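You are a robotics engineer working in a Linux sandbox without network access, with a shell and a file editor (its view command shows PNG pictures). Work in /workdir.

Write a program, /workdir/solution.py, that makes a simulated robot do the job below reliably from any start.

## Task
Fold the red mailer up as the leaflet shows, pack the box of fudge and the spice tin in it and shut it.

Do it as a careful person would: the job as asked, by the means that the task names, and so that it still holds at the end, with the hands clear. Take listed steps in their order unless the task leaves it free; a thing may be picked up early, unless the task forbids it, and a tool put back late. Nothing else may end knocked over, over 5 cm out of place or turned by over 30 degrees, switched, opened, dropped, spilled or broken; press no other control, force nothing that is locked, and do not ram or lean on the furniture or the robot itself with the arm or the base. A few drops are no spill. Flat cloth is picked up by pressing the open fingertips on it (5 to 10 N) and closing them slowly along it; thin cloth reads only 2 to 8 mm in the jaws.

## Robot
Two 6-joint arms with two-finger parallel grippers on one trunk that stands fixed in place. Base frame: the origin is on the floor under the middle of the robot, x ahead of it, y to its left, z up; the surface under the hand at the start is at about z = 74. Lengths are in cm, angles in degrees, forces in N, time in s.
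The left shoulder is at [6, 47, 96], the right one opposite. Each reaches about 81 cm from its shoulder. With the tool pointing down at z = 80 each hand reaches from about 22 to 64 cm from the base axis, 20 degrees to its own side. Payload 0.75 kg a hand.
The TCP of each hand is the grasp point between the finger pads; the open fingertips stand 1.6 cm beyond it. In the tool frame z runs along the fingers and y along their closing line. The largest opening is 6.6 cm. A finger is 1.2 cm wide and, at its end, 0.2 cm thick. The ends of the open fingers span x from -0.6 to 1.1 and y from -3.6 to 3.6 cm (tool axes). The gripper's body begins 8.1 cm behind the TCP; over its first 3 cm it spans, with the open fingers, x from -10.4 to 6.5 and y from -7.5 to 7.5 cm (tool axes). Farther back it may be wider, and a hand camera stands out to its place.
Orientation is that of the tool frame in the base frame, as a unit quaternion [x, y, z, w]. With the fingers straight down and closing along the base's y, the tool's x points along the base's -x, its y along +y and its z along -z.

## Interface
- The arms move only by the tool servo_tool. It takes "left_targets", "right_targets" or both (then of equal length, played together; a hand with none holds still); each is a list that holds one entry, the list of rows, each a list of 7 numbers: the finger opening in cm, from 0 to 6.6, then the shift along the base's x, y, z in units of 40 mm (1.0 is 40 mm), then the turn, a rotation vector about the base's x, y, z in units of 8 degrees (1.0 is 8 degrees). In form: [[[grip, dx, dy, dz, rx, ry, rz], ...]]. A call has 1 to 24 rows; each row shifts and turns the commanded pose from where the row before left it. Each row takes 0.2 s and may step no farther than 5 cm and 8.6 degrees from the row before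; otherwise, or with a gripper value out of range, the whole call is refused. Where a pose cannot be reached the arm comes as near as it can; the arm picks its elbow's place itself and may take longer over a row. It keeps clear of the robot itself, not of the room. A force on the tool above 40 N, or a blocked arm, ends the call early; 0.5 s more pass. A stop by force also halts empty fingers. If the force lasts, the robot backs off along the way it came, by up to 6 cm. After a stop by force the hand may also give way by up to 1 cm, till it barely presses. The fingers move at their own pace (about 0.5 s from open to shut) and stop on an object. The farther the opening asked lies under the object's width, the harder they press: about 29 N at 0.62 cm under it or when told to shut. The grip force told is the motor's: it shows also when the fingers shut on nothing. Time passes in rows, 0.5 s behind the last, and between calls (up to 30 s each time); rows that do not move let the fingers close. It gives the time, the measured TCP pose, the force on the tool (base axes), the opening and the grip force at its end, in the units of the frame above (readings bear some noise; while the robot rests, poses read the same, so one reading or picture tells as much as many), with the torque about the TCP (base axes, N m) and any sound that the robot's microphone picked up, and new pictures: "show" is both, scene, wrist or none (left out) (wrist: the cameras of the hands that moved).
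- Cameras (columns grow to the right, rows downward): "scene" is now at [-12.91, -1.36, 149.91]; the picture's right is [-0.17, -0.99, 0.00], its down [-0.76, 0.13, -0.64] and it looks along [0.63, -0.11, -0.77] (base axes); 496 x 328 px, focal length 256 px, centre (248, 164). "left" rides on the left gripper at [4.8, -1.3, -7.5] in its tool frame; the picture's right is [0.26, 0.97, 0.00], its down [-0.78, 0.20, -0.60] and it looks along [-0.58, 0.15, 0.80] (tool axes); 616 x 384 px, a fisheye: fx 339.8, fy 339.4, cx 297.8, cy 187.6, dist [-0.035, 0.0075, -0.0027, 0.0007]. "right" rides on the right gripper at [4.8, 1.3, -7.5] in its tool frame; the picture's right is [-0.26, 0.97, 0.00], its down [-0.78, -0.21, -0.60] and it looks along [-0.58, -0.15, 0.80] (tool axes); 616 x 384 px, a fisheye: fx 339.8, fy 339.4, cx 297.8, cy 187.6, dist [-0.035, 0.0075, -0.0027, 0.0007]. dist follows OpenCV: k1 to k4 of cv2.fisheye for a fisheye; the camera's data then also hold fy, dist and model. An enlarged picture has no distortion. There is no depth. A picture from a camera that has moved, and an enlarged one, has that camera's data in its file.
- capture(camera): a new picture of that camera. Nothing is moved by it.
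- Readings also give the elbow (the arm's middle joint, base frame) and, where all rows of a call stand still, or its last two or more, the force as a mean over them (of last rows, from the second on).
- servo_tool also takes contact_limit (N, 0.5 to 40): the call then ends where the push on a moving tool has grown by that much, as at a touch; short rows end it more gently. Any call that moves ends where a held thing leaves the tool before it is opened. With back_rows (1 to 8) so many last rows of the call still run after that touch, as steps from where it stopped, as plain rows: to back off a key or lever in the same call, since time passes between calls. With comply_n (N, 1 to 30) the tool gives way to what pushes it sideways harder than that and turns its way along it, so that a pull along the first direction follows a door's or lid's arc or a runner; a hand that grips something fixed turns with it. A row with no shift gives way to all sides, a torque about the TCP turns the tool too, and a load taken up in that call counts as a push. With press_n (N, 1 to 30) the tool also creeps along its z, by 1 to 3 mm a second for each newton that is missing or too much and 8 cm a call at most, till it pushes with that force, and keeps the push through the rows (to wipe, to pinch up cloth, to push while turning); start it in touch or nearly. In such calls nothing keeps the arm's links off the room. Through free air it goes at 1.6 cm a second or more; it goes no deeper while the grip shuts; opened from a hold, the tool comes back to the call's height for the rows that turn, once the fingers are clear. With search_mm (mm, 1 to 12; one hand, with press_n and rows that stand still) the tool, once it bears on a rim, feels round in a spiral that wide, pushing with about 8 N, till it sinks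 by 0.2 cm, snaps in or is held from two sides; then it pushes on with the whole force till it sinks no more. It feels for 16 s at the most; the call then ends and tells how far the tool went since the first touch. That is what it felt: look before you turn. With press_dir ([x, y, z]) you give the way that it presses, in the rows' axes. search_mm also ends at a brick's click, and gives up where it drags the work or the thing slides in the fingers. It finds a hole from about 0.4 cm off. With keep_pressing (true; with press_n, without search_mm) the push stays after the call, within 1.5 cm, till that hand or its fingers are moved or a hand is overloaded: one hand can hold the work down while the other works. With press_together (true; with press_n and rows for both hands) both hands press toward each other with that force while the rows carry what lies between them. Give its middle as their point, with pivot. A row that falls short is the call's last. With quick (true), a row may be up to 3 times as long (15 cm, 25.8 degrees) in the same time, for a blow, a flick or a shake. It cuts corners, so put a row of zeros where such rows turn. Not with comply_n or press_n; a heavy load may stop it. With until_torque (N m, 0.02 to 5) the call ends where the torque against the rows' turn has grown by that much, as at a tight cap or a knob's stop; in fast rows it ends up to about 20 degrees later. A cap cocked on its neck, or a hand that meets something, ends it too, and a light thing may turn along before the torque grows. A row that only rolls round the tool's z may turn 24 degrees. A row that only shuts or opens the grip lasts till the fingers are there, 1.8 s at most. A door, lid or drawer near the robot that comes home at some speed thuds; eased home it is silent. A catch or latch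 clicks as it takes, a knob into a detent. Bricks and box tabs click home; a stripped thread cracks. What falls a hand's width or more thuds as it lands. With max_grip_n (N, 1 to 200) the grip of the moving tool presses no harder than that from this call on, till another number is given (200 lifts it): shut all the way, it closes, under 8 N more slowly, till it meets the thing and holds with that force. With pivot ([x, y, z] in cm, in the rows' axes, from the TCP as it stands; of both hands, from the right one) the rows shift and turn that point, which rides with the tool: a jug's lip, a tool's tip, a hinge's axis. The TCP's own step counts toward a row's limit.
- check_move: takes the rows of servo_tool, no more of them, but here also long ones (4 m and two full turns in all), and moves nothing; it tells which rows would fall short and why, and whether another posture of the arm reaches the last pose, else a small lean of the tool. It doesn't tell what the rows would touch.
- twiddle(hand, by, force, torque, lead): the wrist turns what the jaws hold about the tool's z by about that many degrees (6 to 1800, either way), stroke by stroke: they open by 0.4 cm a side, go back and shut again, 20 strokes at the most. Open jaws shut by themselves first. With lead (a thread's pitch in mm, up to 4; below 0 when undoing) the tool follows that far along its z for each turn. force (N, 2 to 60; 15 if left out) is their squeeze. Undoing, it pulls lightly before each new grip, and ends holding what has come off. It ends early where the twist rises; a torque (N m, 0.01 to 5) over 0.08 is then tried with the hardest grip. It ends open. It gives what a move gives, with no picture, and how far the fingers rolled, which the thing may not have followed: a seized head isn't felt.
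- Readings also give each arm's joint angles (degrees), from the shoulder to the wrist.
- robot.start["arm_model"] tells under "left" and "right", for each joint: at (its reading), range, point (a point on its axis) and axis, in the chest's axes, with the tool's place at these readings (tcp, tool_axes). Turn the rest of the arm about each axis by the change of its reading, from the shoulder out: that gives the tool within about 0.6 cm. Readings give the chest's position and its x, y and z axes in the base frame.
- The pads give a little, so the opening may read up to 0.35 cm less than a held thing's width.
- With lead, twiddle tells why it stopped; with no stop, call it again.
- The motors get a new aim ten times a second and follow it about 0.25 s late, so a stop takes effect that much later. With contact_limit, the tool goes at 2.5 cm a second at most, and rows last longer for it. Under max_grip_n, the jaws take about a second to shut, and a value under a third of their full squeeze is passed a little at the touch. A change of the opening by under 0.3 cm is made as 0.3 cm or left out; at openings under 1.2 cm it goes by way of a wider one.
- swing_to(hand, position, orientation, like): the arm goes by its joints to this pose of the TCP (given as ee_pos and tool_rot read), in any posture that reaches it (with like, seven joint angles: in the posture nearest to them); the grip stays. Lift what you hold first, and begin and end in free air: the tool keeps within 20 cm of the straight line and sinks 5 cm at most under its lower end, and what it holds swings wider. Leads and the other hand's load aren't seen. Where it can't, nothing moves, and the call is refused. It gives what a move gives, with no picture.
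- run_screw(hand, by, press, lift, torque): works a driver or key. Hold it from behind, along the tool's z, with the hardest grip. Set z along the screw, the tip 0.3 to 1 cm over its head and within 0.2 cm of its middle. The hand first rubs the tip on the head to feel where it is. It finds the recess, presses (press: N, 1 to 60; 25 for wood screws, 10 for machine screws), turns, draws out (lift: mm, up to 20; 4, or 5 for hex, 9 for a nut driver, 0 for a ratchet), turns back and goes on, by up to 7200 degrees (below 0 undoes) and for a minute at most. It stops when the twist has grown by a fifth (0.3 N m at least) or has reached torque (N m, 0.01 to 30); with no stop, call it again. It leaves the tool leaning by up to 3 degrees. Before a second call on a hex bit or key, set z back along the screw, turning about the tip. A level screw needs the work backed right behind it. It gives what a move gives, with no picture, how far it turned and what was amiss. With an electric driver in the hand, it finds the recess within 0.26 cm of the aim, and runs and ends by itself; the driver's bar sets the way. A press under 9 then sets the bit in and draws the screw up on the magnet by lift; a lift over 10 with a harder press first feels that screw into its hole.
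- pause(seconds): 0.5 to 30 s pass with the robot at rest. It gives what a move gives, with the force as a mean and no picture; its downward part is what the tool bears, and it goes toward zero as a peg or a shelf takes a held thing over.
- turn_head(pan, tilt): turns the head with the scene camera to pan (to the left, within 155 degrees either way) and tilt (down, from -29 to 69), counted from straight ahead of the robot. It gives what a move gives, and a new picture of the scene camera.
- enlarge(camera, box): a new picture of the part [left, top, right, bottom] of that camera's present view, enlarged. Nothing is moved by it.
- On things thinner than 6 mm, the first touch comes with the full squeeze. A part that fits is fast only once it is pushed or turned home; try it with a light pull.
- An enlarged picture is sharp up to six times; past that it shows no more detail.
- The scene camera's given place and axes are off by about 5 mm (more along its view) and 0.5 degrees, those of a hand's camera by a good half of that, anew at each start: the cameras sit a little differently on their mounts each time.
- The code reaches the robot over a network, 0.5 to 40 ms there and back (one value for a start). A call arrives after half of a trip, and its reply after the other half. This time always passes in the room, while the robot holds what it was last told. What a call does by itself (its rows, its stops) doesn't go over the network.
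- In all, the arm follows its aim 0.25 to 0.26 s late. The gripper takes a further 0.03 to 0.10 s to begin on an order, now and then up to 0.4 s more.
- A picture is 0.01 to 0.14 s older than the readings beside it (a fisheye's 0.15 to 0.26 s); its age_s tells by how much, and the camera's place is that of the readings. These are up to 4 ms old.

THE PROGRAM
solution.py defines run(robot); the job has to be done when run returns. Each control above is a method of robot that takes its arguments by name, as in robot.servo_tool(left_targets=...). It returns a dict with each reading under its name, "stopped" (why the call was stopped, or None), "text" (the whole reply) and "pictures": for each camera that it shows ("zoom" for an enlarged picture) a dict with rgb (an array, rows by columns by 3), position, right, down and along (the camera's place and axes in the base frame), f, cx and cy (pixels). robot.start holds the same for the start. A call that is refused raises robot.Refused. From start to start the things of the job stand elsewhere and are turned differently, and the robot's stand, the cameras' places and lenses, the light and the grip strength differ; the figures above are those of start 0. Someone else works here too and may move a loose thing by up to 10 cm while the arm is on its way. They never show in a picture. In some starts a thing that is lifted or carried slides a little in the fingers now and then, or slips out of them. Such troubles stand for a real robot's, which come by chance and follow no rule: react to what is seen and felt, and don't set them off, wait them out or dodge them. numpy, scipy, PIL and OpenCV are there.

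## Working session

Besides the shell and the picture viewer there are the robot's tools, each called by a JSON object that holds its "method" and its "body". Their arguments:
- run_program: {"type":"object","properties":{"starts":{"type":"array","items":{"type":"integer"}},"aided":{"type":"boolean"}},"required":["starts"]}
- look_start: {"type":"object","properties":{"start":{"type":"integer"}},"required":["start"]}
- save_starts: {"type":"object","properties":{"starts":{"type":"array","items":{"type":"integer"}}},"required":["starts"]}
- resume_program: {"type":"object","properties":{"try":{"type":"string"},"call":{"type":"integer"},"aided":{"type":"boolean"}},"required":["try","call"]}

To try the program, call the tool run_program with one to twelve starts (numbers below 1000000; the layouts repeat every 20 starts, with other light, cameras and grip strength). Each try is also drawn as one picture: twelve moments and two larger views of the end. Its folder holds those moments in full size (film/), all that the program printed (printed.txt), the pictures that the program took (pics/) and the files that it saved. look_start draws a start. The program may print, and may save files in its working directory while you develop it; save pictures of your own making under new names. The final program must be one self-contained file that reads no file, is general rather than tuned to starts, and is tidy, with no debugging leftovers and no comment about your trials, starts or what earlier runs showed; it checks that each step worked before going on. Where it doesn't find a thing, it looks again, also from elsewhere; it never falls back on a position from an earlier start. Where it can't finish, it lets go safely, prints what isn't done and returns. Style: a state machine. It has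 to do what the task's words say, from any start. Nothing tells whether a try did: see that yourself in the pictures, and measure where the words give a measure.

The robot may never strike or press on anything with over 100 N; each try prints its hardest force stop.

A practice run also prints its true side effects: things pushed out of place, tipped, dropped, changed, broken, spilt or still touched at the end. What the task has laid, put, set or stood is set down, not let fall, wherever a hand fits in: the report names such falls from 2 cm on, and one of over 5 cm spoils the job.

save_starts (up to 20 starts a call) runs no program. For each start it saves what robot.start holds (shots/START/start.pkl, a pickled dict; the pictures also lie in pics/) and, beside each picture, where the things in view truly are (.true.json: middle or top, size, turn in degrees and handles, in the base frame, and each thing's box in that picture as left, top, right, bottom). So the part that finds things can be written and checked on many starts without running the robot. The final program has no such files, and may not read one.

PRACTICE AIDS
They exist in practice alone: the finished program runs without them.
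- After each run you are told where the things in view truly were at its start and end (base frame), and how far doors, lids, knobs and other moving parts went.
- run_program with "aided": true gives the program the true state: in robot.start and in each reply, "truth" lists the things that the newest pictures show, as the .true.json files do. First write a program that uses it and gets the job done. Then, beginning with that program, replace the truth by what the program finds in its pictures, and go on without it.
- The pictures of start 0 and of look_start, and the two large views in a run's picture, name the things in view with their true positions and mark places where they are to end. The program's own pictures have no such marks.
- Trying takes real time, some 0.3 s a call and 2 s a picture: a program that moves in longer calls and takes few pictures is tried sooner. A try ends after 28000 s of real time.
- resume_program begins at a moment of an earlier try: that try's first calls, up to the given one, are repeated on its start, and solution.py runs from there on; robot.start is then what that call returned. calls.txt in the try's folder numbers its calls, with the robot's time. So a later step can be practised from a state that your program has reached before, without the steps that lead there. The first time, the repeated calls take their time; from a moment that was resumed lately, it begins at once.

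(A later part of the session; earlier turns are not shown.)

```bash
cd /workdir && cat src/i_fold.py src/k_lid.py
```

```text
# --------------------------------------------------------------------------
# Folding the walls
# --------------------------------------------------------------------------
class Folding(Moves):
    """Moves on the walls and their ears."""

    def edge_height(self, fold):
        return fold.length * sind(max(0.0, min(edge_angle(self.mailer, fold), 90.0)))

    def lift_edge(self, hand, fold, last, force):
        """Press a pad against a panel's edge and rise with it to an angle; says whether the edge came along."""
        m, arm, clear = self.mailer, self.rig[hand], self.edge_height(fold)
        first, inward = np.degrees(np.arcsin(clear / fold.length)), -m.axes @ [*fold.out, 0.0]
        contact = finger_at(m, fold, first, 0.0, min(1.2, clear - 0.3))
        self.rig.line(hand, moved(contact, 0.5 * UP - 0.7 * inward), moved(contact, 0.1 * UP - 0.4 * inward), step=0.5, free=True)
        if clear < 0.9:
            self.rig.press(hand, 3.0, -UP, rows=9)
        level = arm.pose[0][2]

        def drawn_in(height):
            return fold.length * cosd(first) - np.sqrt(fold.length**2 - min(clear + height, 0.95 * fold.length) ** 2)

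        self.rig.nudge(hand, ((contact[0] - arm.pose[0]) @ inward + force / 8) * inward)
        for _ in range(24):
            risen, felt = arm.pose[0][2] - level, -arm.force @ inward
            print(f"      risen {risen:.2f} ahead {(arm.pose[0] - contact[0]) @ inward - drawn_in(risen):.2f} F {f1(arm.force,0)}")  # dev
            if (arm.pose[0] - contact[0]) @ inward > drawn_in(risen) + 1.5 + min(1.2, clear):
                break
            if clear + risen > fold.length * sind(last) - 0.2:
                self.note("lifted")
                return True
            step = (0.5 if risen < 1.5 else 0.8) * (felt > 0.8 * force - 1)
            follow = drawn_in(risen + step) - drawn_in(risen)
            self.rig.nudge(hand, step * UP + (follow + np.clip((force - felt) / 12, -0.3, 0.5)) * inward)
        self.note("slipped")
        return False

    def let_edge_go(self, hand, fold):
        arm, out = self.rig[hand], self.mailer.axes @ [*fold.out, 0.0]
        self.rig.line(hand, moved(arm.pose, ((finger_at(self.mailer, fold, 0, 1.6)[0] - arm.pose[0]) @ out) * out), step=0.8, free=True)

    def pry(self, hand, fold):
        """Bend a flat panel up just enough for a pad to get below its edge."""
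        for attempt in range(4):
            if self.rig[hand].tips[2] > TABLE + 6:
                self.come_down({hand: finger_at(self.mailer, fold, 0.0, 0.8)}, above=1.5)
            elif attempt:
                self.rig.line(hand, moved(finger_at(self.mailer, fold, 0.0, 1.0), 1.5 * UP), step=1.5, free=True)
            self.look(hand, loose={fold.name: 8} if self.mailer.angles[fold.name] else {})
            if self.edge_height(fold) > 0.9:
                return
            lifted = self.lift_edge(hand, fold, 40, fold.force)
            self.let_edge_go(hand, fold)
            self.expect({fold.name: 15.0 if lifted else 5.0})
            if lifted:
                return
        raise Trouble(f"could not lift the edge of the panel '{fold.name}'")

    def get_under(self, hand, fold, angle):
        """Raise a pried panel on a pad."""
        for _ in range(4):
            ready = finger_at(self.mailer, fold, edge_angle(self.mailer, fold), 1.0)
            self.rig.line(hand, moved(ready, 0.5 * UP), step=1.5, free=True)
            self.look(hand, loose={fold.name: 8})
            pried = self.edge_height(fold) > 0.9
            lifted = self.lift_edge(hand, fold, angle, 4.5 if pried else fold.force)
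            if lifted and pried:
                return
            self.let_edge_go(hand, fold)
            self.expect({fold.name: max(self.mailer.angles[fold.name], 18.0 if lifted else 5.0)})
        raise Trouble(f"could not get under the panel '{fold.name}'")

    def crease(self, hand, fold, angle, seconds):
        """Fold a pried panel well over, hold it there so that the crease sets, and let it come back."""
        self.get_under(hand, fold, 48)
        m, rest = self.mailer, 0.6 * (angle - 13)
        depth = min(1.3, fold.length * sind(55) - (self.rig[hand].pose[0] - finger_at(m, fold, 0)[0])[2])
        self.rig.follow({hand: [finger_at(m, fold, a, 0.0, np.interp(a, [55, 80], [max(0.6, depth), 1.3]))
                                for a in (*range(57, int(angle) - 3, 6), angle)]}, settle=2)
        self.rig.call("pause", seconds=seconds)
        self.note("creased")
        back = [(a, 0.0) for a in np.arange(angle - 10, rest, -14)] + [(rest, 0.6), (rest, 1.2)]
        self.rig.follow({hand: [finger_at(m, fold, a, gap, 1.3) for a, gap in back]}, free=True)
        self.rise(hand)
        self.expect({fold.name: rest + 4})

    def pinch_front_wall(self, side):
        hand, (ready, *pinch) = HAND_OF[side], front_pinch(self.mailer, side)
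        self.come_down({hand: ready}, above=0.0)
        self.rig.line(hand, *pinch, step=0.5, settle=4, max_grip_n=200)
        self.note("wall pinched")
        self.check_pinch(hand, "the front wall", 1)
        self.expect({"front": FRONT_REST})

    def fold_front_ear(self, side):
        """Sweep a front ear round with one finger and keep it pinched to the wall."""
        hand, sweep = HAND_OF[side], ear_sweep(self.mailer, side)
        self.come_down({hand: sweep[0]}, above=0.0)
        self.rig.follow({hand: through(sweep[:-1], 0.7)})
        self.rig.line(hand, sweep[-1], step=0.5, settle=4, max_grip_n=200)
        self.note("ear pinched")
        self.check_pinch(hand, "the front ear", 2)
        self.expect({"front ear " + side: 172.0})

    def release_front_wall(self, side):
        hand, ear = HAND_OF[side], "front ear " + side
        self.rig.line(hand, *ear_sweep(self.mailer, side, ((-2.9, 1.2, 2.0), (-2.9, 3.6, 4.8))), step=0.7, free=True)
        self.rise(hand)
        self.expect({ear: min(self.mailer.angles[ear], 102.0)})

    def pinch_back_ears(self, pinches):
        """pinches: for each side, the spot and the hand's lean."""
        poses = {HAND_OF[side]: back_ear_pinch(self.mailer, side, *pinch) for side, pinch in pinches.items()}
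        self.come_down({hand: moved(pose, -0.6 * MIRROR[hand] * self.mailer.axes[:, 0], 3.2) for hand, pose in poses.items()}, above=0.0, height=84.0)
        self.rig.follow({hand: through([self.rig[hand].target, pose], 0.2) for hand, pose in poses.items()}, settle=3, max_grip_n=200)
        self.note("ears pinched")
        for side in pinches:
            self.check_pinch(HAND_OF[side], "the back ear", 1)
            self.expect({"back ear " + side: 90.0})

    def turn_back_wall(self, hands, goal, within, limit):
        """Turn the back wall up by pinched ears until it is seen at an angle; the table keeps the base from turning along."""
        m, turned = self.mailer, 0.0
        poses = {hand: self.rig[hand].target for hand in hands}
        for _ in range(4):
            lack = goal - self.mailer.angles["back"]
            if abs(lack) < within:
                return
            step = min(lack, limit - turned)
            angles = turned + np.linspace(0, step, 2 + int(abs(step) / 3))[1:]
            self.rig.follow({hand: [round_back_crease(m, pose, angle) for angle in angles] for hand, pose in poses.items()}, settle=1)
            turned += step
            self.expect({"back": goal - 1})
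            self.note("back wall")
            self.look(loose={"back": 6})
        if abs(goal - self.mailer.angles["back"]) > 3 * within:
            raise Trouble("could not raise the back wall")

    def clamp_ears(self):
        """From astride them, clamp the right ears: that holds the mailer and its back wall."""
        m, arm = self.mailer, self.rig["right"]
        self.push_down("right", 3)
        self.rig.line("right", moved(arm.pose, 0.8 * UP), astride(m, "R", 1.2, 1.2), astride(m, "R", 0.8, 1.2), step=0.4, free=True)
        self.clamp("right")
        self.check_pinch("right", "the ears", 1)
        self.expect({"back ear R": 90.0, "front ear R": 90.0})

    def raise_side(self, side):
        """Bend a side up against the ears and fold the strip at its top over, so that both creases set."""
        hand, fold = HAND_OF[side], SIDE_WALLS[side]
        self.pry(hand, fold)
        self.get_under(hand, fold, 40)
        m = self.mailer
        way = [side_push(m, side, a, 10, np.interp(a, [30, 70], [38, 33]), np.interp(a, [3, 45], [1.0, 2.0])) for a in np.arange(3, 60, 3)]
        way += [side_push(m, side, a, np.interp(a, [60, 90], [10, 7]), np.interp(a, [60, 90], [33, 22]), np.interp(a, [60, 88], [2.2, 5.1]),
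                          0.0, np.interp(a, [60, 80], [4.6, OPEN])) for a in np.arange(60, 91, 2)]
        self.rig.follow({hand: way})
        self.note("raised")
        self.rig.follow({hand: [side_push(m, side, 92, top, 34, 5.1, -0.15, OPEN) for top in np.arange(12, 103, 5)]})
        self.rig.call("pause", seconds=5)
        self.note("top folded")
        back = ((88, 88, 24, 0), (82, 76, 20, 0), (76, 66, 18, 0), (70, 58, 16, 0), (62, 52, 15, 0), (54, 50, 14, 0), (48, 48, 13, 0.8))
        self.rig.follow({hand: [side_push(m, side, *angles, 5.1, gap, OPEN) for *angles, gap in back]}, free=True)
        self.rise(hand, height=90.0)
        self.expect({"outer " + side: 88.0, "top " + side: 45.0, "inner " + side: 18.0, "front ear " + side: 93.0, "back ear " + side: 93.0})
        self.note("side raised")

    def roll_side(self, side):
        """Push a creased side upright and roll its inner wall over the ears."""
        m, hand = self.mailer, HAND_OF[side]
        self.come_down({hand: side_roll(m, side, 50, 50, 15, 3.0, 18, OPEN, 2.5)}, above=0.0, height=88.0)
        self.rig.line(hand, *[side_roll(m, side, *angles, 3.0, 18, OPEN, 0.3) for angles in ((50, 50, 15), (65, 54, 18), (78, 58, 21), (91, 62, 23))], step=0.5)
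        steps = ((70, 25, 3.0, 18), (86, 32, 3.3, 16), (93, 41, 4.0, 12), (95, 50, 5.2, 6))
        self.rig.line(hand, *[side_roll(m, side, 91, *step) for step in steps], side_foot(m, side, 4.2), step=0.4)
        self.note("down")
        self.touch(hand)
        for opening in (2.6, 1.8, 1.2):
            self.rig.line(hand, side_foot(m, side, opening), step=0.1)
        self.note("rolled")

    def seat_wall(self, side, heard):
        """Drag a rolled inner wall down between the pads till its tabs click; heard counts the clicks before the roll."""
        hand = HAND_OF[side]
        rig, arm = self.rig, self.rig[hand]
        for squeeze in (8, 12, 16, 6, 12):
            if rig.clicks > heard:
                break
            rig.line(hand, moved(arm.pose, 0, 1.4), moved(arm.pose, (TABLE + 2.2 - arm.tips[2]) * UP, 1.4), step=0.4)
            rig.follow({hand: [moved(arm.target, 0, SHUT)]}, settle=6, max_grip_n=squeeze)
            self.note("squeezed")
            rig.line(hand, moved(arm.target, (1.4 + 0.07 * squeeze) * (0.2 * toward_shoulder(hand, arm.tips) - UP)), step=0.3)
            self.note("dragged")
        if rig.clicks == heard:
            raise Trouble(f"the tabs of the {hand} wall did not click")
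        self.expect({f"{name} {side}": 90.0 for name in ("outer", "top", "inner", "front ear", "back ear")} | {"front": 89.0, "back": 89.0})


# --------------------------------------------------------------------------
# Shutting the lid
# --------------------------------------------------------------------------
class Closing(Moves):
    """Moves on the lid, its wings and its flap."""

    def hold_lid(self, side):
        """Pinch the standing lid from the side, over its flat wing."""
        hand = HAND_OF[side]
        ready, near, *hold = wing_sweep(self.mailer, side, ((8.5, 2.5, 5.0), (-1.8, 2.5, 5.0), (-1.8, 0.8, 1.6), (-1.8, 0.0, SHUT)))
        self.travel({hand: ready})
        self.rig.line(hand, near, step=1.5, free=True)
        self.rig.line(hand, *hold, step=0.5, settle=4, max_grip_n=200)
        self.note("lid held")
        self.check_pinch(hand, "the lid", 1)

    def fold_wing(self, side, last):
        """Sweep a wing over toward the lid, up to a last step."""
        hand = HAND_OF[side]
        ready, *sweep = wing_sweep(self.mailer, side, ((8.0, -2.8, 1.5), *SWEEP[:-1], last))
        self.travel({hand: ready})
        self.rig.line(hand, sweep[0], step=1.5, free=True)
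        self.rig.follow({hand: through(sweep[:-1], 0.8)})
        self.rig.line(hand, sweep[-1], step=0.5, settle=4, max_grip_n=200)
        self.expect({"wing " + side: 170.0})
        self.note("wing pinched")

    def leave_lid(self, side, *steps):
        self.rig.line(HAND_OF[side], *wing_sweep(self.mailer, side, steps), step=0.9, free=True)
        self.expect({"wing " + side: min(self.mailer.angles["wing " + side], 94.0)})
        self.note("lid left")

    def fold_flap(self):
        """With the lid held: sweep the flap over and keep it and the lid in a wedge."""
        beside, *sweep = flap_sweep(self.mailer)
        self.travel({"left": beside})
        self.rig.line("left", sweep[0], step=1.5, free=True)
        for part in (sweep[:4], sweep[3:5], sweep[4:], [sweep[-1], wedge(self.mailer, self.mailer.angles["lid"])]):
            self.rig.follow({"left": through(part, 0.8)}, settle=1)
        self.expect({"flap": FLAP_ANGLE - 3})
        self.note("flap")

    def hold_wall_top(self):
        self.come_down({"right": wall_top(self.mailer)}, above=0.5)
        self.rig.press("right", 5)
        self.rig.press("right", 16, keep_pressing=True)
        self.note("wall top held")

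    def lower_lid(self):
        """Lower the lid in the wedge till the flap is behind the front wall, and push it on down."""
        m = self.mailer
        for angles in (np.arange(m.angles["lid"] + 4, 30, 4), np.arange(32, 50, 4), np.arange(51, 64, 3)):
            self.rig.follow({"left": [wedge(m, angle) for angle in angles]})
            self.note("lowering")
        for steps in (((66, 4.9, -14), (72, 5.7, -8)), ((80, 6.4, 0), (88, 6.8, 6))):
            self.rig.line("left", *[on_lid(m, *step) for step in steps], step=0.5)
            self.note("shutting")
        self.rise("left", height=TABLE + 10.5)
        self.expect({"lid": 85.0, "flap": 92.0, "wing L": 90.0, "wing R": 90.0})

    def press_lid(self):
        """Press the lid home near its front edge; returns how high the fingertips then are over the table."""
        arm = self.rig["left"]
        self.come_down({"left": lid_front(self.mailer)}, above=2.2, height=85.0)
        self.rig.line("left", moved(arm.target, -2.0 * UP), step=0.3)
        self.push_down("left", 6)
        self.push_down("left", 14, rows=10)
        self.rig.call("pause", seconds=15)
        self.note("pressed")
        height = arm.tips[2] - TABLE
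        self.let_go("left")
        self.expect({"lid": 90.0, "flap": 90.0})
        return height
```

```bash
cd /workdir && cat src/j_pack.py src/l_job.py
```

```text
# --------------------------------------------------------------------------
# Picking the goods up and setting them down
# --------------------------------------------------------------------------
Grasp = namedtuple("Grasp", "hand item pitch")


def item_points(item):
    outline = np.array([a + (b - a) * f for a, b, _ in outline_edges(item.goods.outline)
                        for f in np.arange(0, 1, 1 / np.ceil(np.linalg.norm(b - a)))])
    return item.p + np.concatenate([np.c_[outline, np.full(len(outline), z * item.goods.height)] for z in (-0.5, 0.5)]) @ item.R.T


def holding(held, goal, unpitch=0.0):
    """The hand's pose that brings a held item to a goal."""
    R = goal.R @ rot_y(unpitch) @ held.R.T
    return goal.p - R @ held.p, R, SHUT


def from_shoulder(hand, point):
    return np.linalg.norm((point - SHOULDER[hand])[..., :2], axis=-1)


class Packing(Moves):
    """Moves on the fudge and the tin."""

    def __init__(self, rig):
        super().__init__(rig)
        self.items, self.carrier = {}, None

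    def others(self, item):
        return [other for goods, other in self.items.items() if goods is not item.goods]

    def sight(self, goods, near, radius):
        """Look for one of the goods round a point with the scene camera."""
        camera = self.eyes.zoom(np.array([*near[:2], TABLE]), radius + 6)
        item = find_item(camera, goods, (*near[:2], radius))
        return item and (fit_item(camera, item, [0.8, 0.8, 0, 0, 0, 8]) or item)

    def search(self, wanted):
        """Search the table for some goods with the scene camera, the hands aside, and then with the hands' cameras."""
        raised = {hand: moved(pose, [2.0, 20.0 * MIRROR[hand], 8.0]) for hand, pose in ASIDE.items()}
        for poses, cameras in ((ASIDE, ["scene"]), (raised, ["scene", *HANDS])):
            self.rig.travel(poses)
            for name in cameras:
                camera = self.eyes.zoom(np.array([38.0, 0.0, TABLE]), 42) if name == "scene" else self.eyes.hand(name)
                for goods in wanted:
                    item = find_item(camera, goods)
                    item = item and (self.sight(goods, item.p, 5.0) or (item if name in HANDS else None))
                    print("   search", name, goods.name, item and (f1(item.p), f1(item.yaw)))  # dev
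                    if item:
                        self.items[goods] = item
                wanted = [goods for goods in wanted if goods not in self.items]
                if not wanted:
                    return
        raise Trouble("did not find the " + " or the ".join(goods.name for goods in wanted))

    def sight_from(self, hand, item, radius):
        """Look for an item with a hand's camera, which also tells the hand's height; the item's turn changes as little as it can."""
        camera = self.eyes.hand(hand)
        seen = find_item(camera, item.goods, (*item.p[:2], radius))
        seen = seen and fit_item(camera, seen, [0.8, 0.8, 0.6, 0, 0, 8])
        if seen is None:
            raise Trouble(f"the {item.goods.name} is not where it was")
        self.rig[hand].base[2] += item.p[2] - seen.p[2]
        print("   height corrected by", f1(item.p[2] - seen.p[2], 2))  # dev
        return Item.lying(item.goods, *seen.p[:2], item.yaw + (wrap(seen.yaw - item.yaw, 180) if item.goods is FUDGE else 0))

    def finger_room(self, hand, item, pitch):
        """How far a hand that takes an item keeps from everything else; below 0 where it cannot reach."""
        pose = grasp_at(item, pitch)
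        if not self.rig[hand].can_reach([pose, moved(pose, 4 * UP), moved(pose, 9 * UP)], 4):
            return -1.0
        return min([self.mailer.clearance([pose, moved(pose, 5 * UP)]) - 1.0, self.room.gap(hand_cloud(pose)) - 0.5]
                   + [distance_to_hand(item_points(other), pose) for other in self.others(item)])

    def plan_grasp(self, item, hands=HANDS, pitches=(PITCH, 20.0, 27.0)):
        """The best way to take an item, which is turned to suit it, or None."""
        options = []
        for hand in hands:
            for turn in range(0, 360, 180 if item.goods is FUDGE else 15):
                turned = item.changed(np.array([0, 0, 0, 0, 0, turn]))
                for pitch in pitches:
                    room = self.finger_room(hand, turned, pitch)
                    if room > 0.3:
                        ease = joint_margin(self.rig[hand].joints(*grasp_at(turned, pitch)[:2]))
                        options.append((min(room, 2.0) + min(ease, 30) / 20 - pitch / 7, Grasp(hand, turned, pitch)))
                        break
        return max(options, key=lambda option: option[0])[1] if options else None

    def lies_safely(self, item, keep_out=None):
        """Whether an item would lie well on the table, clear of the other one and of some map cells."""
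        points = item_points(item)
        return (self.room.past_edge(points).max() < -2.0 and self.room.gap(points) > 2.5 and (keep_out is None or keep_out(points).min() > 3.0)
                and all(np.linalg.norm(points[:, None] - item_points(other), axis=-1).min() > 3.5 for other in self.others(item)))

    def find_spot(self, grasp, taker, pitches, keep_out=None):
        """The nearest place to set a grasped item down from which the hand `taker` can take it again, or None."""
        hand, item, pitch = grasp
        spots = np.stack(np.meshgrid(MAP_X[::4], MAP_Y[::4], [TABLE]), -1).reshape(-1, 3)
        spots = spots[(self.room.past_edge(spots) < -4.5) & (from_shoulder(hand, spots) < 60) & (from_shoulder(taker, spots) < 59)]
        for spot in sorted(spots, key=lambda spot: np.linalg.norm(spot - item.p)):
            away = np.degrees(np.arctan2(*(spot - SHOULDER[hand])[1::-1]))
            for turn in (0, 30, -30, 60, -60):
                placed = Item.lying(item.goods, *spot[:2], away + turn)
                if self.lies_safely(placed, keep_out) and self.finger_room(hand, placed, pitch) > 1.5 and self.plan_grasp(placed, [taker], pitches):
                    return placed
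        return None

    def holds(self, hand, goods):
        return abs(self.rig[hand].width - goods.width + 0.1) < 0.5

    def pick(self, grasp):
        """Take an item off the table; returns it in the tool's axes. Its place is forgotten until it is set down."""
        hand, item, pitch = grasp
        rig, arm = self.rig, self.rig[hand]
        del self.items[item.goods]
        self.withdraw(OTHER[hand])
        self.come_down({hand: grasp_at(item, pitch)}, above=5.5)
        for radius in (6.0, 1.5, 1.5):
            item = self.sight_from(hand, item, radius)
            off = grasp_at(item, pitch)[0] - arm.pose[0]
            print("   seen", f1(item.p, 2), f1(item.yaw), "off", f1(off, 2))  # dev
            if radius < 2 and abs(off @ item.R[:, 1]) < 0.25:
                break
            rig.line(hand, moved(grasp_at(item, pitch), 2.6 * UP), free=True, settle=1)
        rig.line(hand, moved(grasp_at(item, pitch), 0.5 * UP), step=0.5, free=True)
        self.push_down(hand, 3)
        self.note("on table")
        if arm.tips[2] > TABLE + 1.3:
            raise Trouble(f"a finger came down on the {item.goods.name}")
        rig.line(hand, moved(arm.pose, 0.25 * UP), free=True)
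        rig.follow({hand: [moved(arm.target, 0, SHUT)]}, settle=8, max_grip_n=item.goods.squeeze)
        self.note("gripped")
        if not self.holds(hand, item.goods):
            raise Trouble(f"the fingers missed the {item.goods.name}")
        p, R, _ = arm.pose
        held = Item(item.goods, [(item.p - p) @ R[:, 0], 0.0, PAD[2]], R.T @ item.R)
        self.carrier = hand
        rig.line(hand, moved(arm.target, 1.5 * UP), moved(arm.target, 3.2 * UP), free=True, carrying=True)
        return held

    def in_hand(self, hand, held):
        """The held item's place in the tool's axes as the hand's camera shows it."""
        camera = in_axes(self.eyes.hand(hand), *self.rig[hand].pose[:2])
        if not self.holds(hand, held.goods):
            raise Trouble(f"the {held.goods.name} slipped out of the fingers")
        seen = fit_item(camera, held, [0.7, 0.1, 0.3, 1.0, 7.0, 1.5])
        print("   in hand", f1(held.p, 2), "->", seen and (f1(seen.p, 2), f1(to_rotvec(held.R.T @ seen.R))))  # dev
        return seen or held

    def set_down(self, hand, *way):
        """Lower a held item along some poses and then till it rests, and let go."""
        rig, arm = self.rig, self.rig[hand]
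        if way:
            rig.line(hand, *way, step=0.6, carrying=True)
        self.push_down(hand, 3)
        self.note("set down")
        self.carrier = None
        rig.follow({hand: [moved(arm.target, 0, min(OPEN, arm.width + 0.8))]}, settle=3, max_grip_n=200)

    def transfer(self, grasp, spot):
        """Take an item, carry it low over the table and set it down at a spot."""
        hand = grasp.hand
        held = self.pick(grasp)
        pose = holding(held, spot)
        self.rig.follow({hand: self.route(hand, moved(pose, 3.4 * UP))}, free=True, carrying=True)
        if not self.holds(hand, spot.goods):
            raise Trouble(f"the {spot.goods.name} slipped out of the fingers")
        self.set_down(hand, moved(pose, 0.6 * UP))
        self.items[spot.goods] = spot
        self.let_go(hand, OPEN)
        self.note("transferred")

    def draw_near(self, item):
        """Hook two fingertips behind an item that lies too far off to take, and draw it within reach."""
        hand = min(HANDS, key=lambda hand: from_shoulder(hand, item.p))
        back, margin = toward_shoulder(hand, item.p), min(-self.room.past_edge(item.p), 6.0) - 0.5
        for length in (4.0, 6.0, 8.0, 10.0, 12.0, 15.0):
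            for turn in (0, 15, -15, 30, -30, 45, -45):
                way = rot_z(turn) @ back
                end = Item(item.goods, item.p + length * way, item.R)
                R = hand_frame(38 * back, np.cross(UP, way), back)
                behind = tips_at(item.p - 0.15 * UP - (((item.p - item.corners) @ way).max() + 2.0) * way, R, 3.0)
                if (from_shoulder(hand, end.p) < (58.0 if item.goods is FUDGE else 63.0) and -self.room.past_edge(end.p) > margin
                        and self.rig[hand].can_reach([behind, moved(behind, 8 * UP)]) and self.room.gap(hand_cloud(behind)) > 0.3
                        and all(np.linalg.norm(other.p - end.p) > 10.0 for other in self.others(item))):
                    del self.items[item.goods]
                    self.withdraw(OTHER[hand])
                    self.come_down({hand: behind}, above=0.3, height=82.0)
                    self.rig.line(hand, moved(behind, (length + 1.2) * way), moved(behind, length * way), step=0.5)
                    self.note("drawn")
                    self.withdraw(hand)
                    self.search([item.goods])
                    return
        raise Trouble(f"the {item.goods.name} is out of reach")

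    def shift(self, item, keep_out):
        """One step toward having an item clear of some map cells and easy to take: straight there, or by way of the other hand."""
        grasps = sorted(filter(None, (self.plan_grasp(item, [hand]) for hand in HANDS)), key=lambda grasp: grasp.pitch)
        options = [(grasp, grasp.hand, [PITCH], keep_out) for grasp in grasps] + [(grasp, OTHER[grasp.hand], [PITCH, 20.0], None) for grasp in grasps]
        for grasp, *wish in options:
            spot = self.find_spot(grasp, *wish)
            if spot:
                print("   shift", item.goods.name, grasp.hand, grasp.pitch, f1(item.p), "to", f1(spot.p), f1(spot.yaw), "for", wish[0])  # dev
                return self.transfer(grasp, spot)
        return self.draw_near(item)

    def pack(self, grasp):
        """Take an item, carry it over the side wall and set it down in the box."""
        hand, goods = grasp.hand, grasp.item.goods
        rig, arm, (U, V, _) = self.rig, self.rig[hand], self.mailer.axes.T
        held = self.in_hand(hand, self.pick(grasp))
        unpitch = next((a for a in (0, 5, 10, 15, 20, 25) for pose in [holding(held, packed(self.mailer, goods), a)]
                        if arm.can_reach([pose, moved(pose, 7 * UP)]) and pose[1][:, 2] @ V < sind(19)), 0)

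        def over(back, height):
            return moved(holding(held, packed(self.mailer, goods, back), unpitch), height * UP)

        beside = moved(over(2.0, 7.3), (17 * MIRROR[hand] - PACKED[goods][0]) * U)
        rig.follow({hand: self.route(hand, beside)}, free=True, carrying=True)
        rig.line(hand, over(2.0, 7.3), step=2.0, free=True, carrying=True)
        self.look(hand, loose={"lid": 4, "back": 1.5})
        held = self.in_hand(hand, held)
        self.set_down(hand, over(0.0, 7.3), over(0.0, 0.3), moved(over(0.0, 0.2), -0.6 * U * (goods is TIN)))
        inward = np.sign(PACKED[goods][2]) * U
        rig.line(hand, moved(arm.pose, 3.0 * UP + 0.45 * inward), moved(arm.pose, 8.5 * UP + 1.2 * inward - V), free=True)
        self.note("packed")


# --------------------------------------------------------------------------
# The job as a state machine
# --------------------------------------------------------------------------
ATTEMPTS = 4
STANDING = {"lid": 4, "back": 1.5}


class Job(Folding, Packing, Closing):
    """Each state starts and ends with the hands free, checks its own result and names the next state."""

    def survey(self):
        """find the mailer and the goods"""
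        for pan in (3, 28, -22):
            blank = find_mailer(self.eyes.turn_head(pan, 54), Mailer(35, 10, -90), 180)
            if blank:
                break
        else:
            raise Trouble("did not find the mailer")
        self.mailer = self.eyes.calibrate(blank, ASIDE)
        self.items = {}
        self.search([FUDGE, TIN])
        self.rig.travel(ASIDE)
        self.room = Room(self.eyes.scene(), self.mailer, self.items.values())
        self.plan = Plan(self.rig, self.room)
        return self.clear_table

    def find_goods(self):
        missing = [goods for goods in PACKED if goods not in self.items]
        if missing:
            self.withdraw(*HANDS)
            self.search(missing)

    def clear_table(self):
        """set the goods aside"""
        self.find_goods()
        keep_out = Distances(self.plan.swept(self.mailer))
        for _ in range(9):
            in_the_way = [item for item in self.items.values() if keep_out(item_points(item)).min() < 1.0]
            if not in_the_way:
                self.withdraw(*HANDS)
                self.look(slack=1.5)
                return self.front_wall
            self.shift(min(in_the_way, key=lambda item: from_shoulder("left", item.p)), keep_out)
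        raise Trouble("could not make room for the mailer")

    def front_wall(self):
        """fold the front wall up"""
        self.bring("front wall")
        self.pin(FRONT_PINS[0])
        self.pry("right", FRONT_WALL)
        self.let_go("left")
        self.look(slack=1.2, loose={"front": 8})
        self.pin(FRONT_PINS[1])
        self.crease("right", FRONT_WALL, FRONT_CREASE, 30)
        self.expect({"front ear L": -12.0, "front ear R": -12.0})
        self.let_go("left")
        self.withdraw("left")
        self.look(slack=1.2, loose={"front": 7, "front ear L": 5, "front ear R": 5})
        if self.mailer.angles["front"] < 70:
            raise Trouble("the front wall did not stay up")
        return self.front_ears

    def front_ears(self):
        """fold the front ears in"""
        if not self.rig["right"].can_reach(front_pinch(self.mailer, "R")):
            self.bring("left front ear")
        self.pinch_front_wall("R")
        for side, stage in (("L", "left front ear"), ("R", "right front ear")):
            self.carry([HAND_OF[OTHER[side]]], stage)
            self.look(slack=1.2, loose={"front": 2, "front ear " + side: 5})
            self.fold_front_ear(side)
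            self.release_front_wall(OTHER[side])
        self.rig.call("pause", seconds=3)
        self.carry(["right"], "back ears")
        self.release_front_wall("R")
        self.withdraw(*HANDS)
        self.look(slack=1.2, loose={"front": 3, "front ear L": 5, "front ear R": 5})
        return self.back_ears

    def back_ears(self):
        """fold the back ears in"""
        for side, hand in reversed(HAND_OF.items()):
            fold = BACK_EARS[side]
            if self.mailer.angles[fold.name] < 80:
                self.bring("back ears")
                self.pin(EAR_PINS[side])
                self.pry(hand, fold)
                self.crease(hand, fold, EAR_CREASE, 3)
                self.let_go(OTHER[hand])
                self.withdraw(*HANDS)
                self.look(slack=1.2, loose={fold.name: 10})
                if self.mailer.angles[fold.name] < 80:
                    raise Trouble("a back ear did not stay in")
        return self.left_side

    def left_side(self):
        """fold the back wall and the left wall"""
        if self.mailer.angles["back"] < 25:
            self.bring("back ears")
            self.pinch_back_ears(FIRST_PINCHES)
            self.turn_back_wall(HANDS, BACK_HALFWAY, 8, BACK_HALFWAY + 1)
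            self.carry(HANDS, "left side")
            self.let_go("left", 2.4)
            self.look(slack=1.2, loose={"back": 4})
        else:
            self.bring("left side")
        self.pinch_back_ears({"L": SECOND_PINCH})
        self.let_go("right", 2.4)
        self.come_down({"right": astride(self.mailer, "R", CARD, 3.0, 0.4)}, above=0.5)
        self.push_down("right", 5)
        self.push_down("right", 18, keep_pressing=True)
        self.note("astride")
        self.turn_back_wall(["left"], 89, 1.3, 64)
        self.clamp_ears()
        self.let_go("left", 2.4, 88.0)
        self.expect({"back ear L": 97.0})
        heard = self.rig.clicks
        self.raise_side("L")
        self.roll_side("L")
        self.seat_wall("L", heard)
        self.let_go("right", 2.4)
        self.let_go("left", 2.4)
        self.expect({"front ear R": 99.0, "back ear R": 97.0})
        self.withdraw(*HANDS)
        self.look(slack=1.5, loose=STANDING)
        return self.right_side

    def right_side(self):
        """fold the right wall"""
        self.bring("right side")
        self.come_down({"left": wall_pinch(self.mailer, "L", 0.8, 2.6)}, above=0.3, height=84.0)
        self.rig.line("left", wall_pinch(self.mailer, "L", 0.8, 1.5), step=0.3)
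        self.clamp("left")
        self.check_pinch("left", "the left wall", 3)
        heard = self.rig.clicks
        self.raise_side("R")
        self.roll_side("R")
        self.let_go("left", 2.4)
        self.seat_wall("R", heard)
        self.let_go("right", 2.4)
        self.withdraw(*HANDS)
        self.look(slack=1.5, loose=STANDING)
        return self.pack_goods

    def in_box(self, item):
        return (np.abs((item.p - self.mailer.at(0, 0)) @ self.mailer.axes)[:2] < [7.0, 4.0]).all()

    def pack_goods(self):
        """pack the fudge and the tin"""
        self.find_goods()
        for _ in range(8):
            waiting = [self.items[goods] for goods in PACKED if not self.in_box(self.items[goods])]
            if not waiting:
                return self.shut_lid
            grasp = self.plan_grasp(waiting[0], pitches=(PITCH, 20.0))
            if grasp is None:
                self.shift(waiting[0], Distances(grown(footprint(self.mailer.corners()), 6.0)))
                continue
            inside = {goods: self.mailer.axes.T @ (item.p - self.mailer.at(0, 0)) for goods, item in self.items.items() if self.in_box(item)}
            self.bring("pack " + grasp.hand)
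            for goods, spot in inside.items():
                self.items[goods] = Item(goods, self.mailer.at(*spot), self.items[goods].R)
            goods = grasp.item.goods
            self.pack(grasp)
            self.withdraw(grasp.hand)
            self.look(slack=1.2, loose=STANDING)
            self.items[goods] = packed(self.mailer, goods)
        raise Trouble("could not pack the goods")

    def shut_lid(self):
        """fold the wings and the flap in and shut the lid"""
        self.bring("lid")
        self.hold_lid("L")
        self.look(loose=STANDING)
        self.fold_wing("R", SWEEP[-1])
        self.check_pinch("right", "the right wing", 2)
        self.leave_lid("L", (-1.8, 2.0, 4.0), (8.0, 2.0, 4.0))
        self.look(loose=STANDING)
        self.fold_wing("L", (-2.9, 1.0, 1.2))
        self.leave_lid("L", *SWEEP[7:3:-1], (7.0, 3.0, 5.0))
        self.look(loose=STANDING)
        self.fold_flap()
        self.leave_lid("R", *SWEEP[8:3:-1], (7.0, 3.0, 5.0))
        self.look(loose=STANDING)
        self.hold_wall_top()
        self.lower_lid()
        self.let_go("right")
        self.withdraw("right")
        self.look(slack=1.2, loose={"lid": 6})
        return self.press_home

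    def press_home(self):
        """press the lid home"""
        if self.press_lid() > 7.4:
            raise Trouble("the lid did not go down")
        self.withdraw(*HANDS)
        self.look(slack=1.2, loose={"lid": 6})
        if self.mailer.angles["lid"] < 84:
            raise Trouble("the lid did not stay down")
        return None

    def let_everything_go(self):
        """Set down what is carried, open the fingers and take the hands away."""
        if self.carrier and self.rig[self.carrier].width > 3.0:
            self.push_down(self.carrier, 3, rows=24)
            self.set_down(self.carrier)
        self.carrier = None
        for hand in HANDS:
            self.let_go(hand, min(OPEN, self.rig[hand].width + 1.6), 86.0)
        if self.room:
            self.withdraw(*HANDS)

    def recover(self):
        """After a trouble: free the hands and see how things lie now."""
        try:
            self.let_everything_go()
            if self.room:
                self.look(slack=2.0, loose={name: 8 for name, angle in self.mailer.angles.items() if 0 < angle and abs(angle - 90) > 1.5})
        except Trouble as trouble:
            print(f"Trouble while letting go: {trouble}.")

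    def run(self):
        state, failures = self.survey, 0
        while state:
            try:
                state, failures = state(), 0
            except Trouble as trouble:
                print(f"Trouble at '{state.__doc__}': {trouble}.")
                failures += 1
                self.recover()
                if failures == ATTEMPTS:
                    print(f"Not done: {state.__doc__}, and all that follows.")
                    return
        print("The mailer is folded, packed and shut.")


def run(robot):
    Job(Rig(robot)).run()
```

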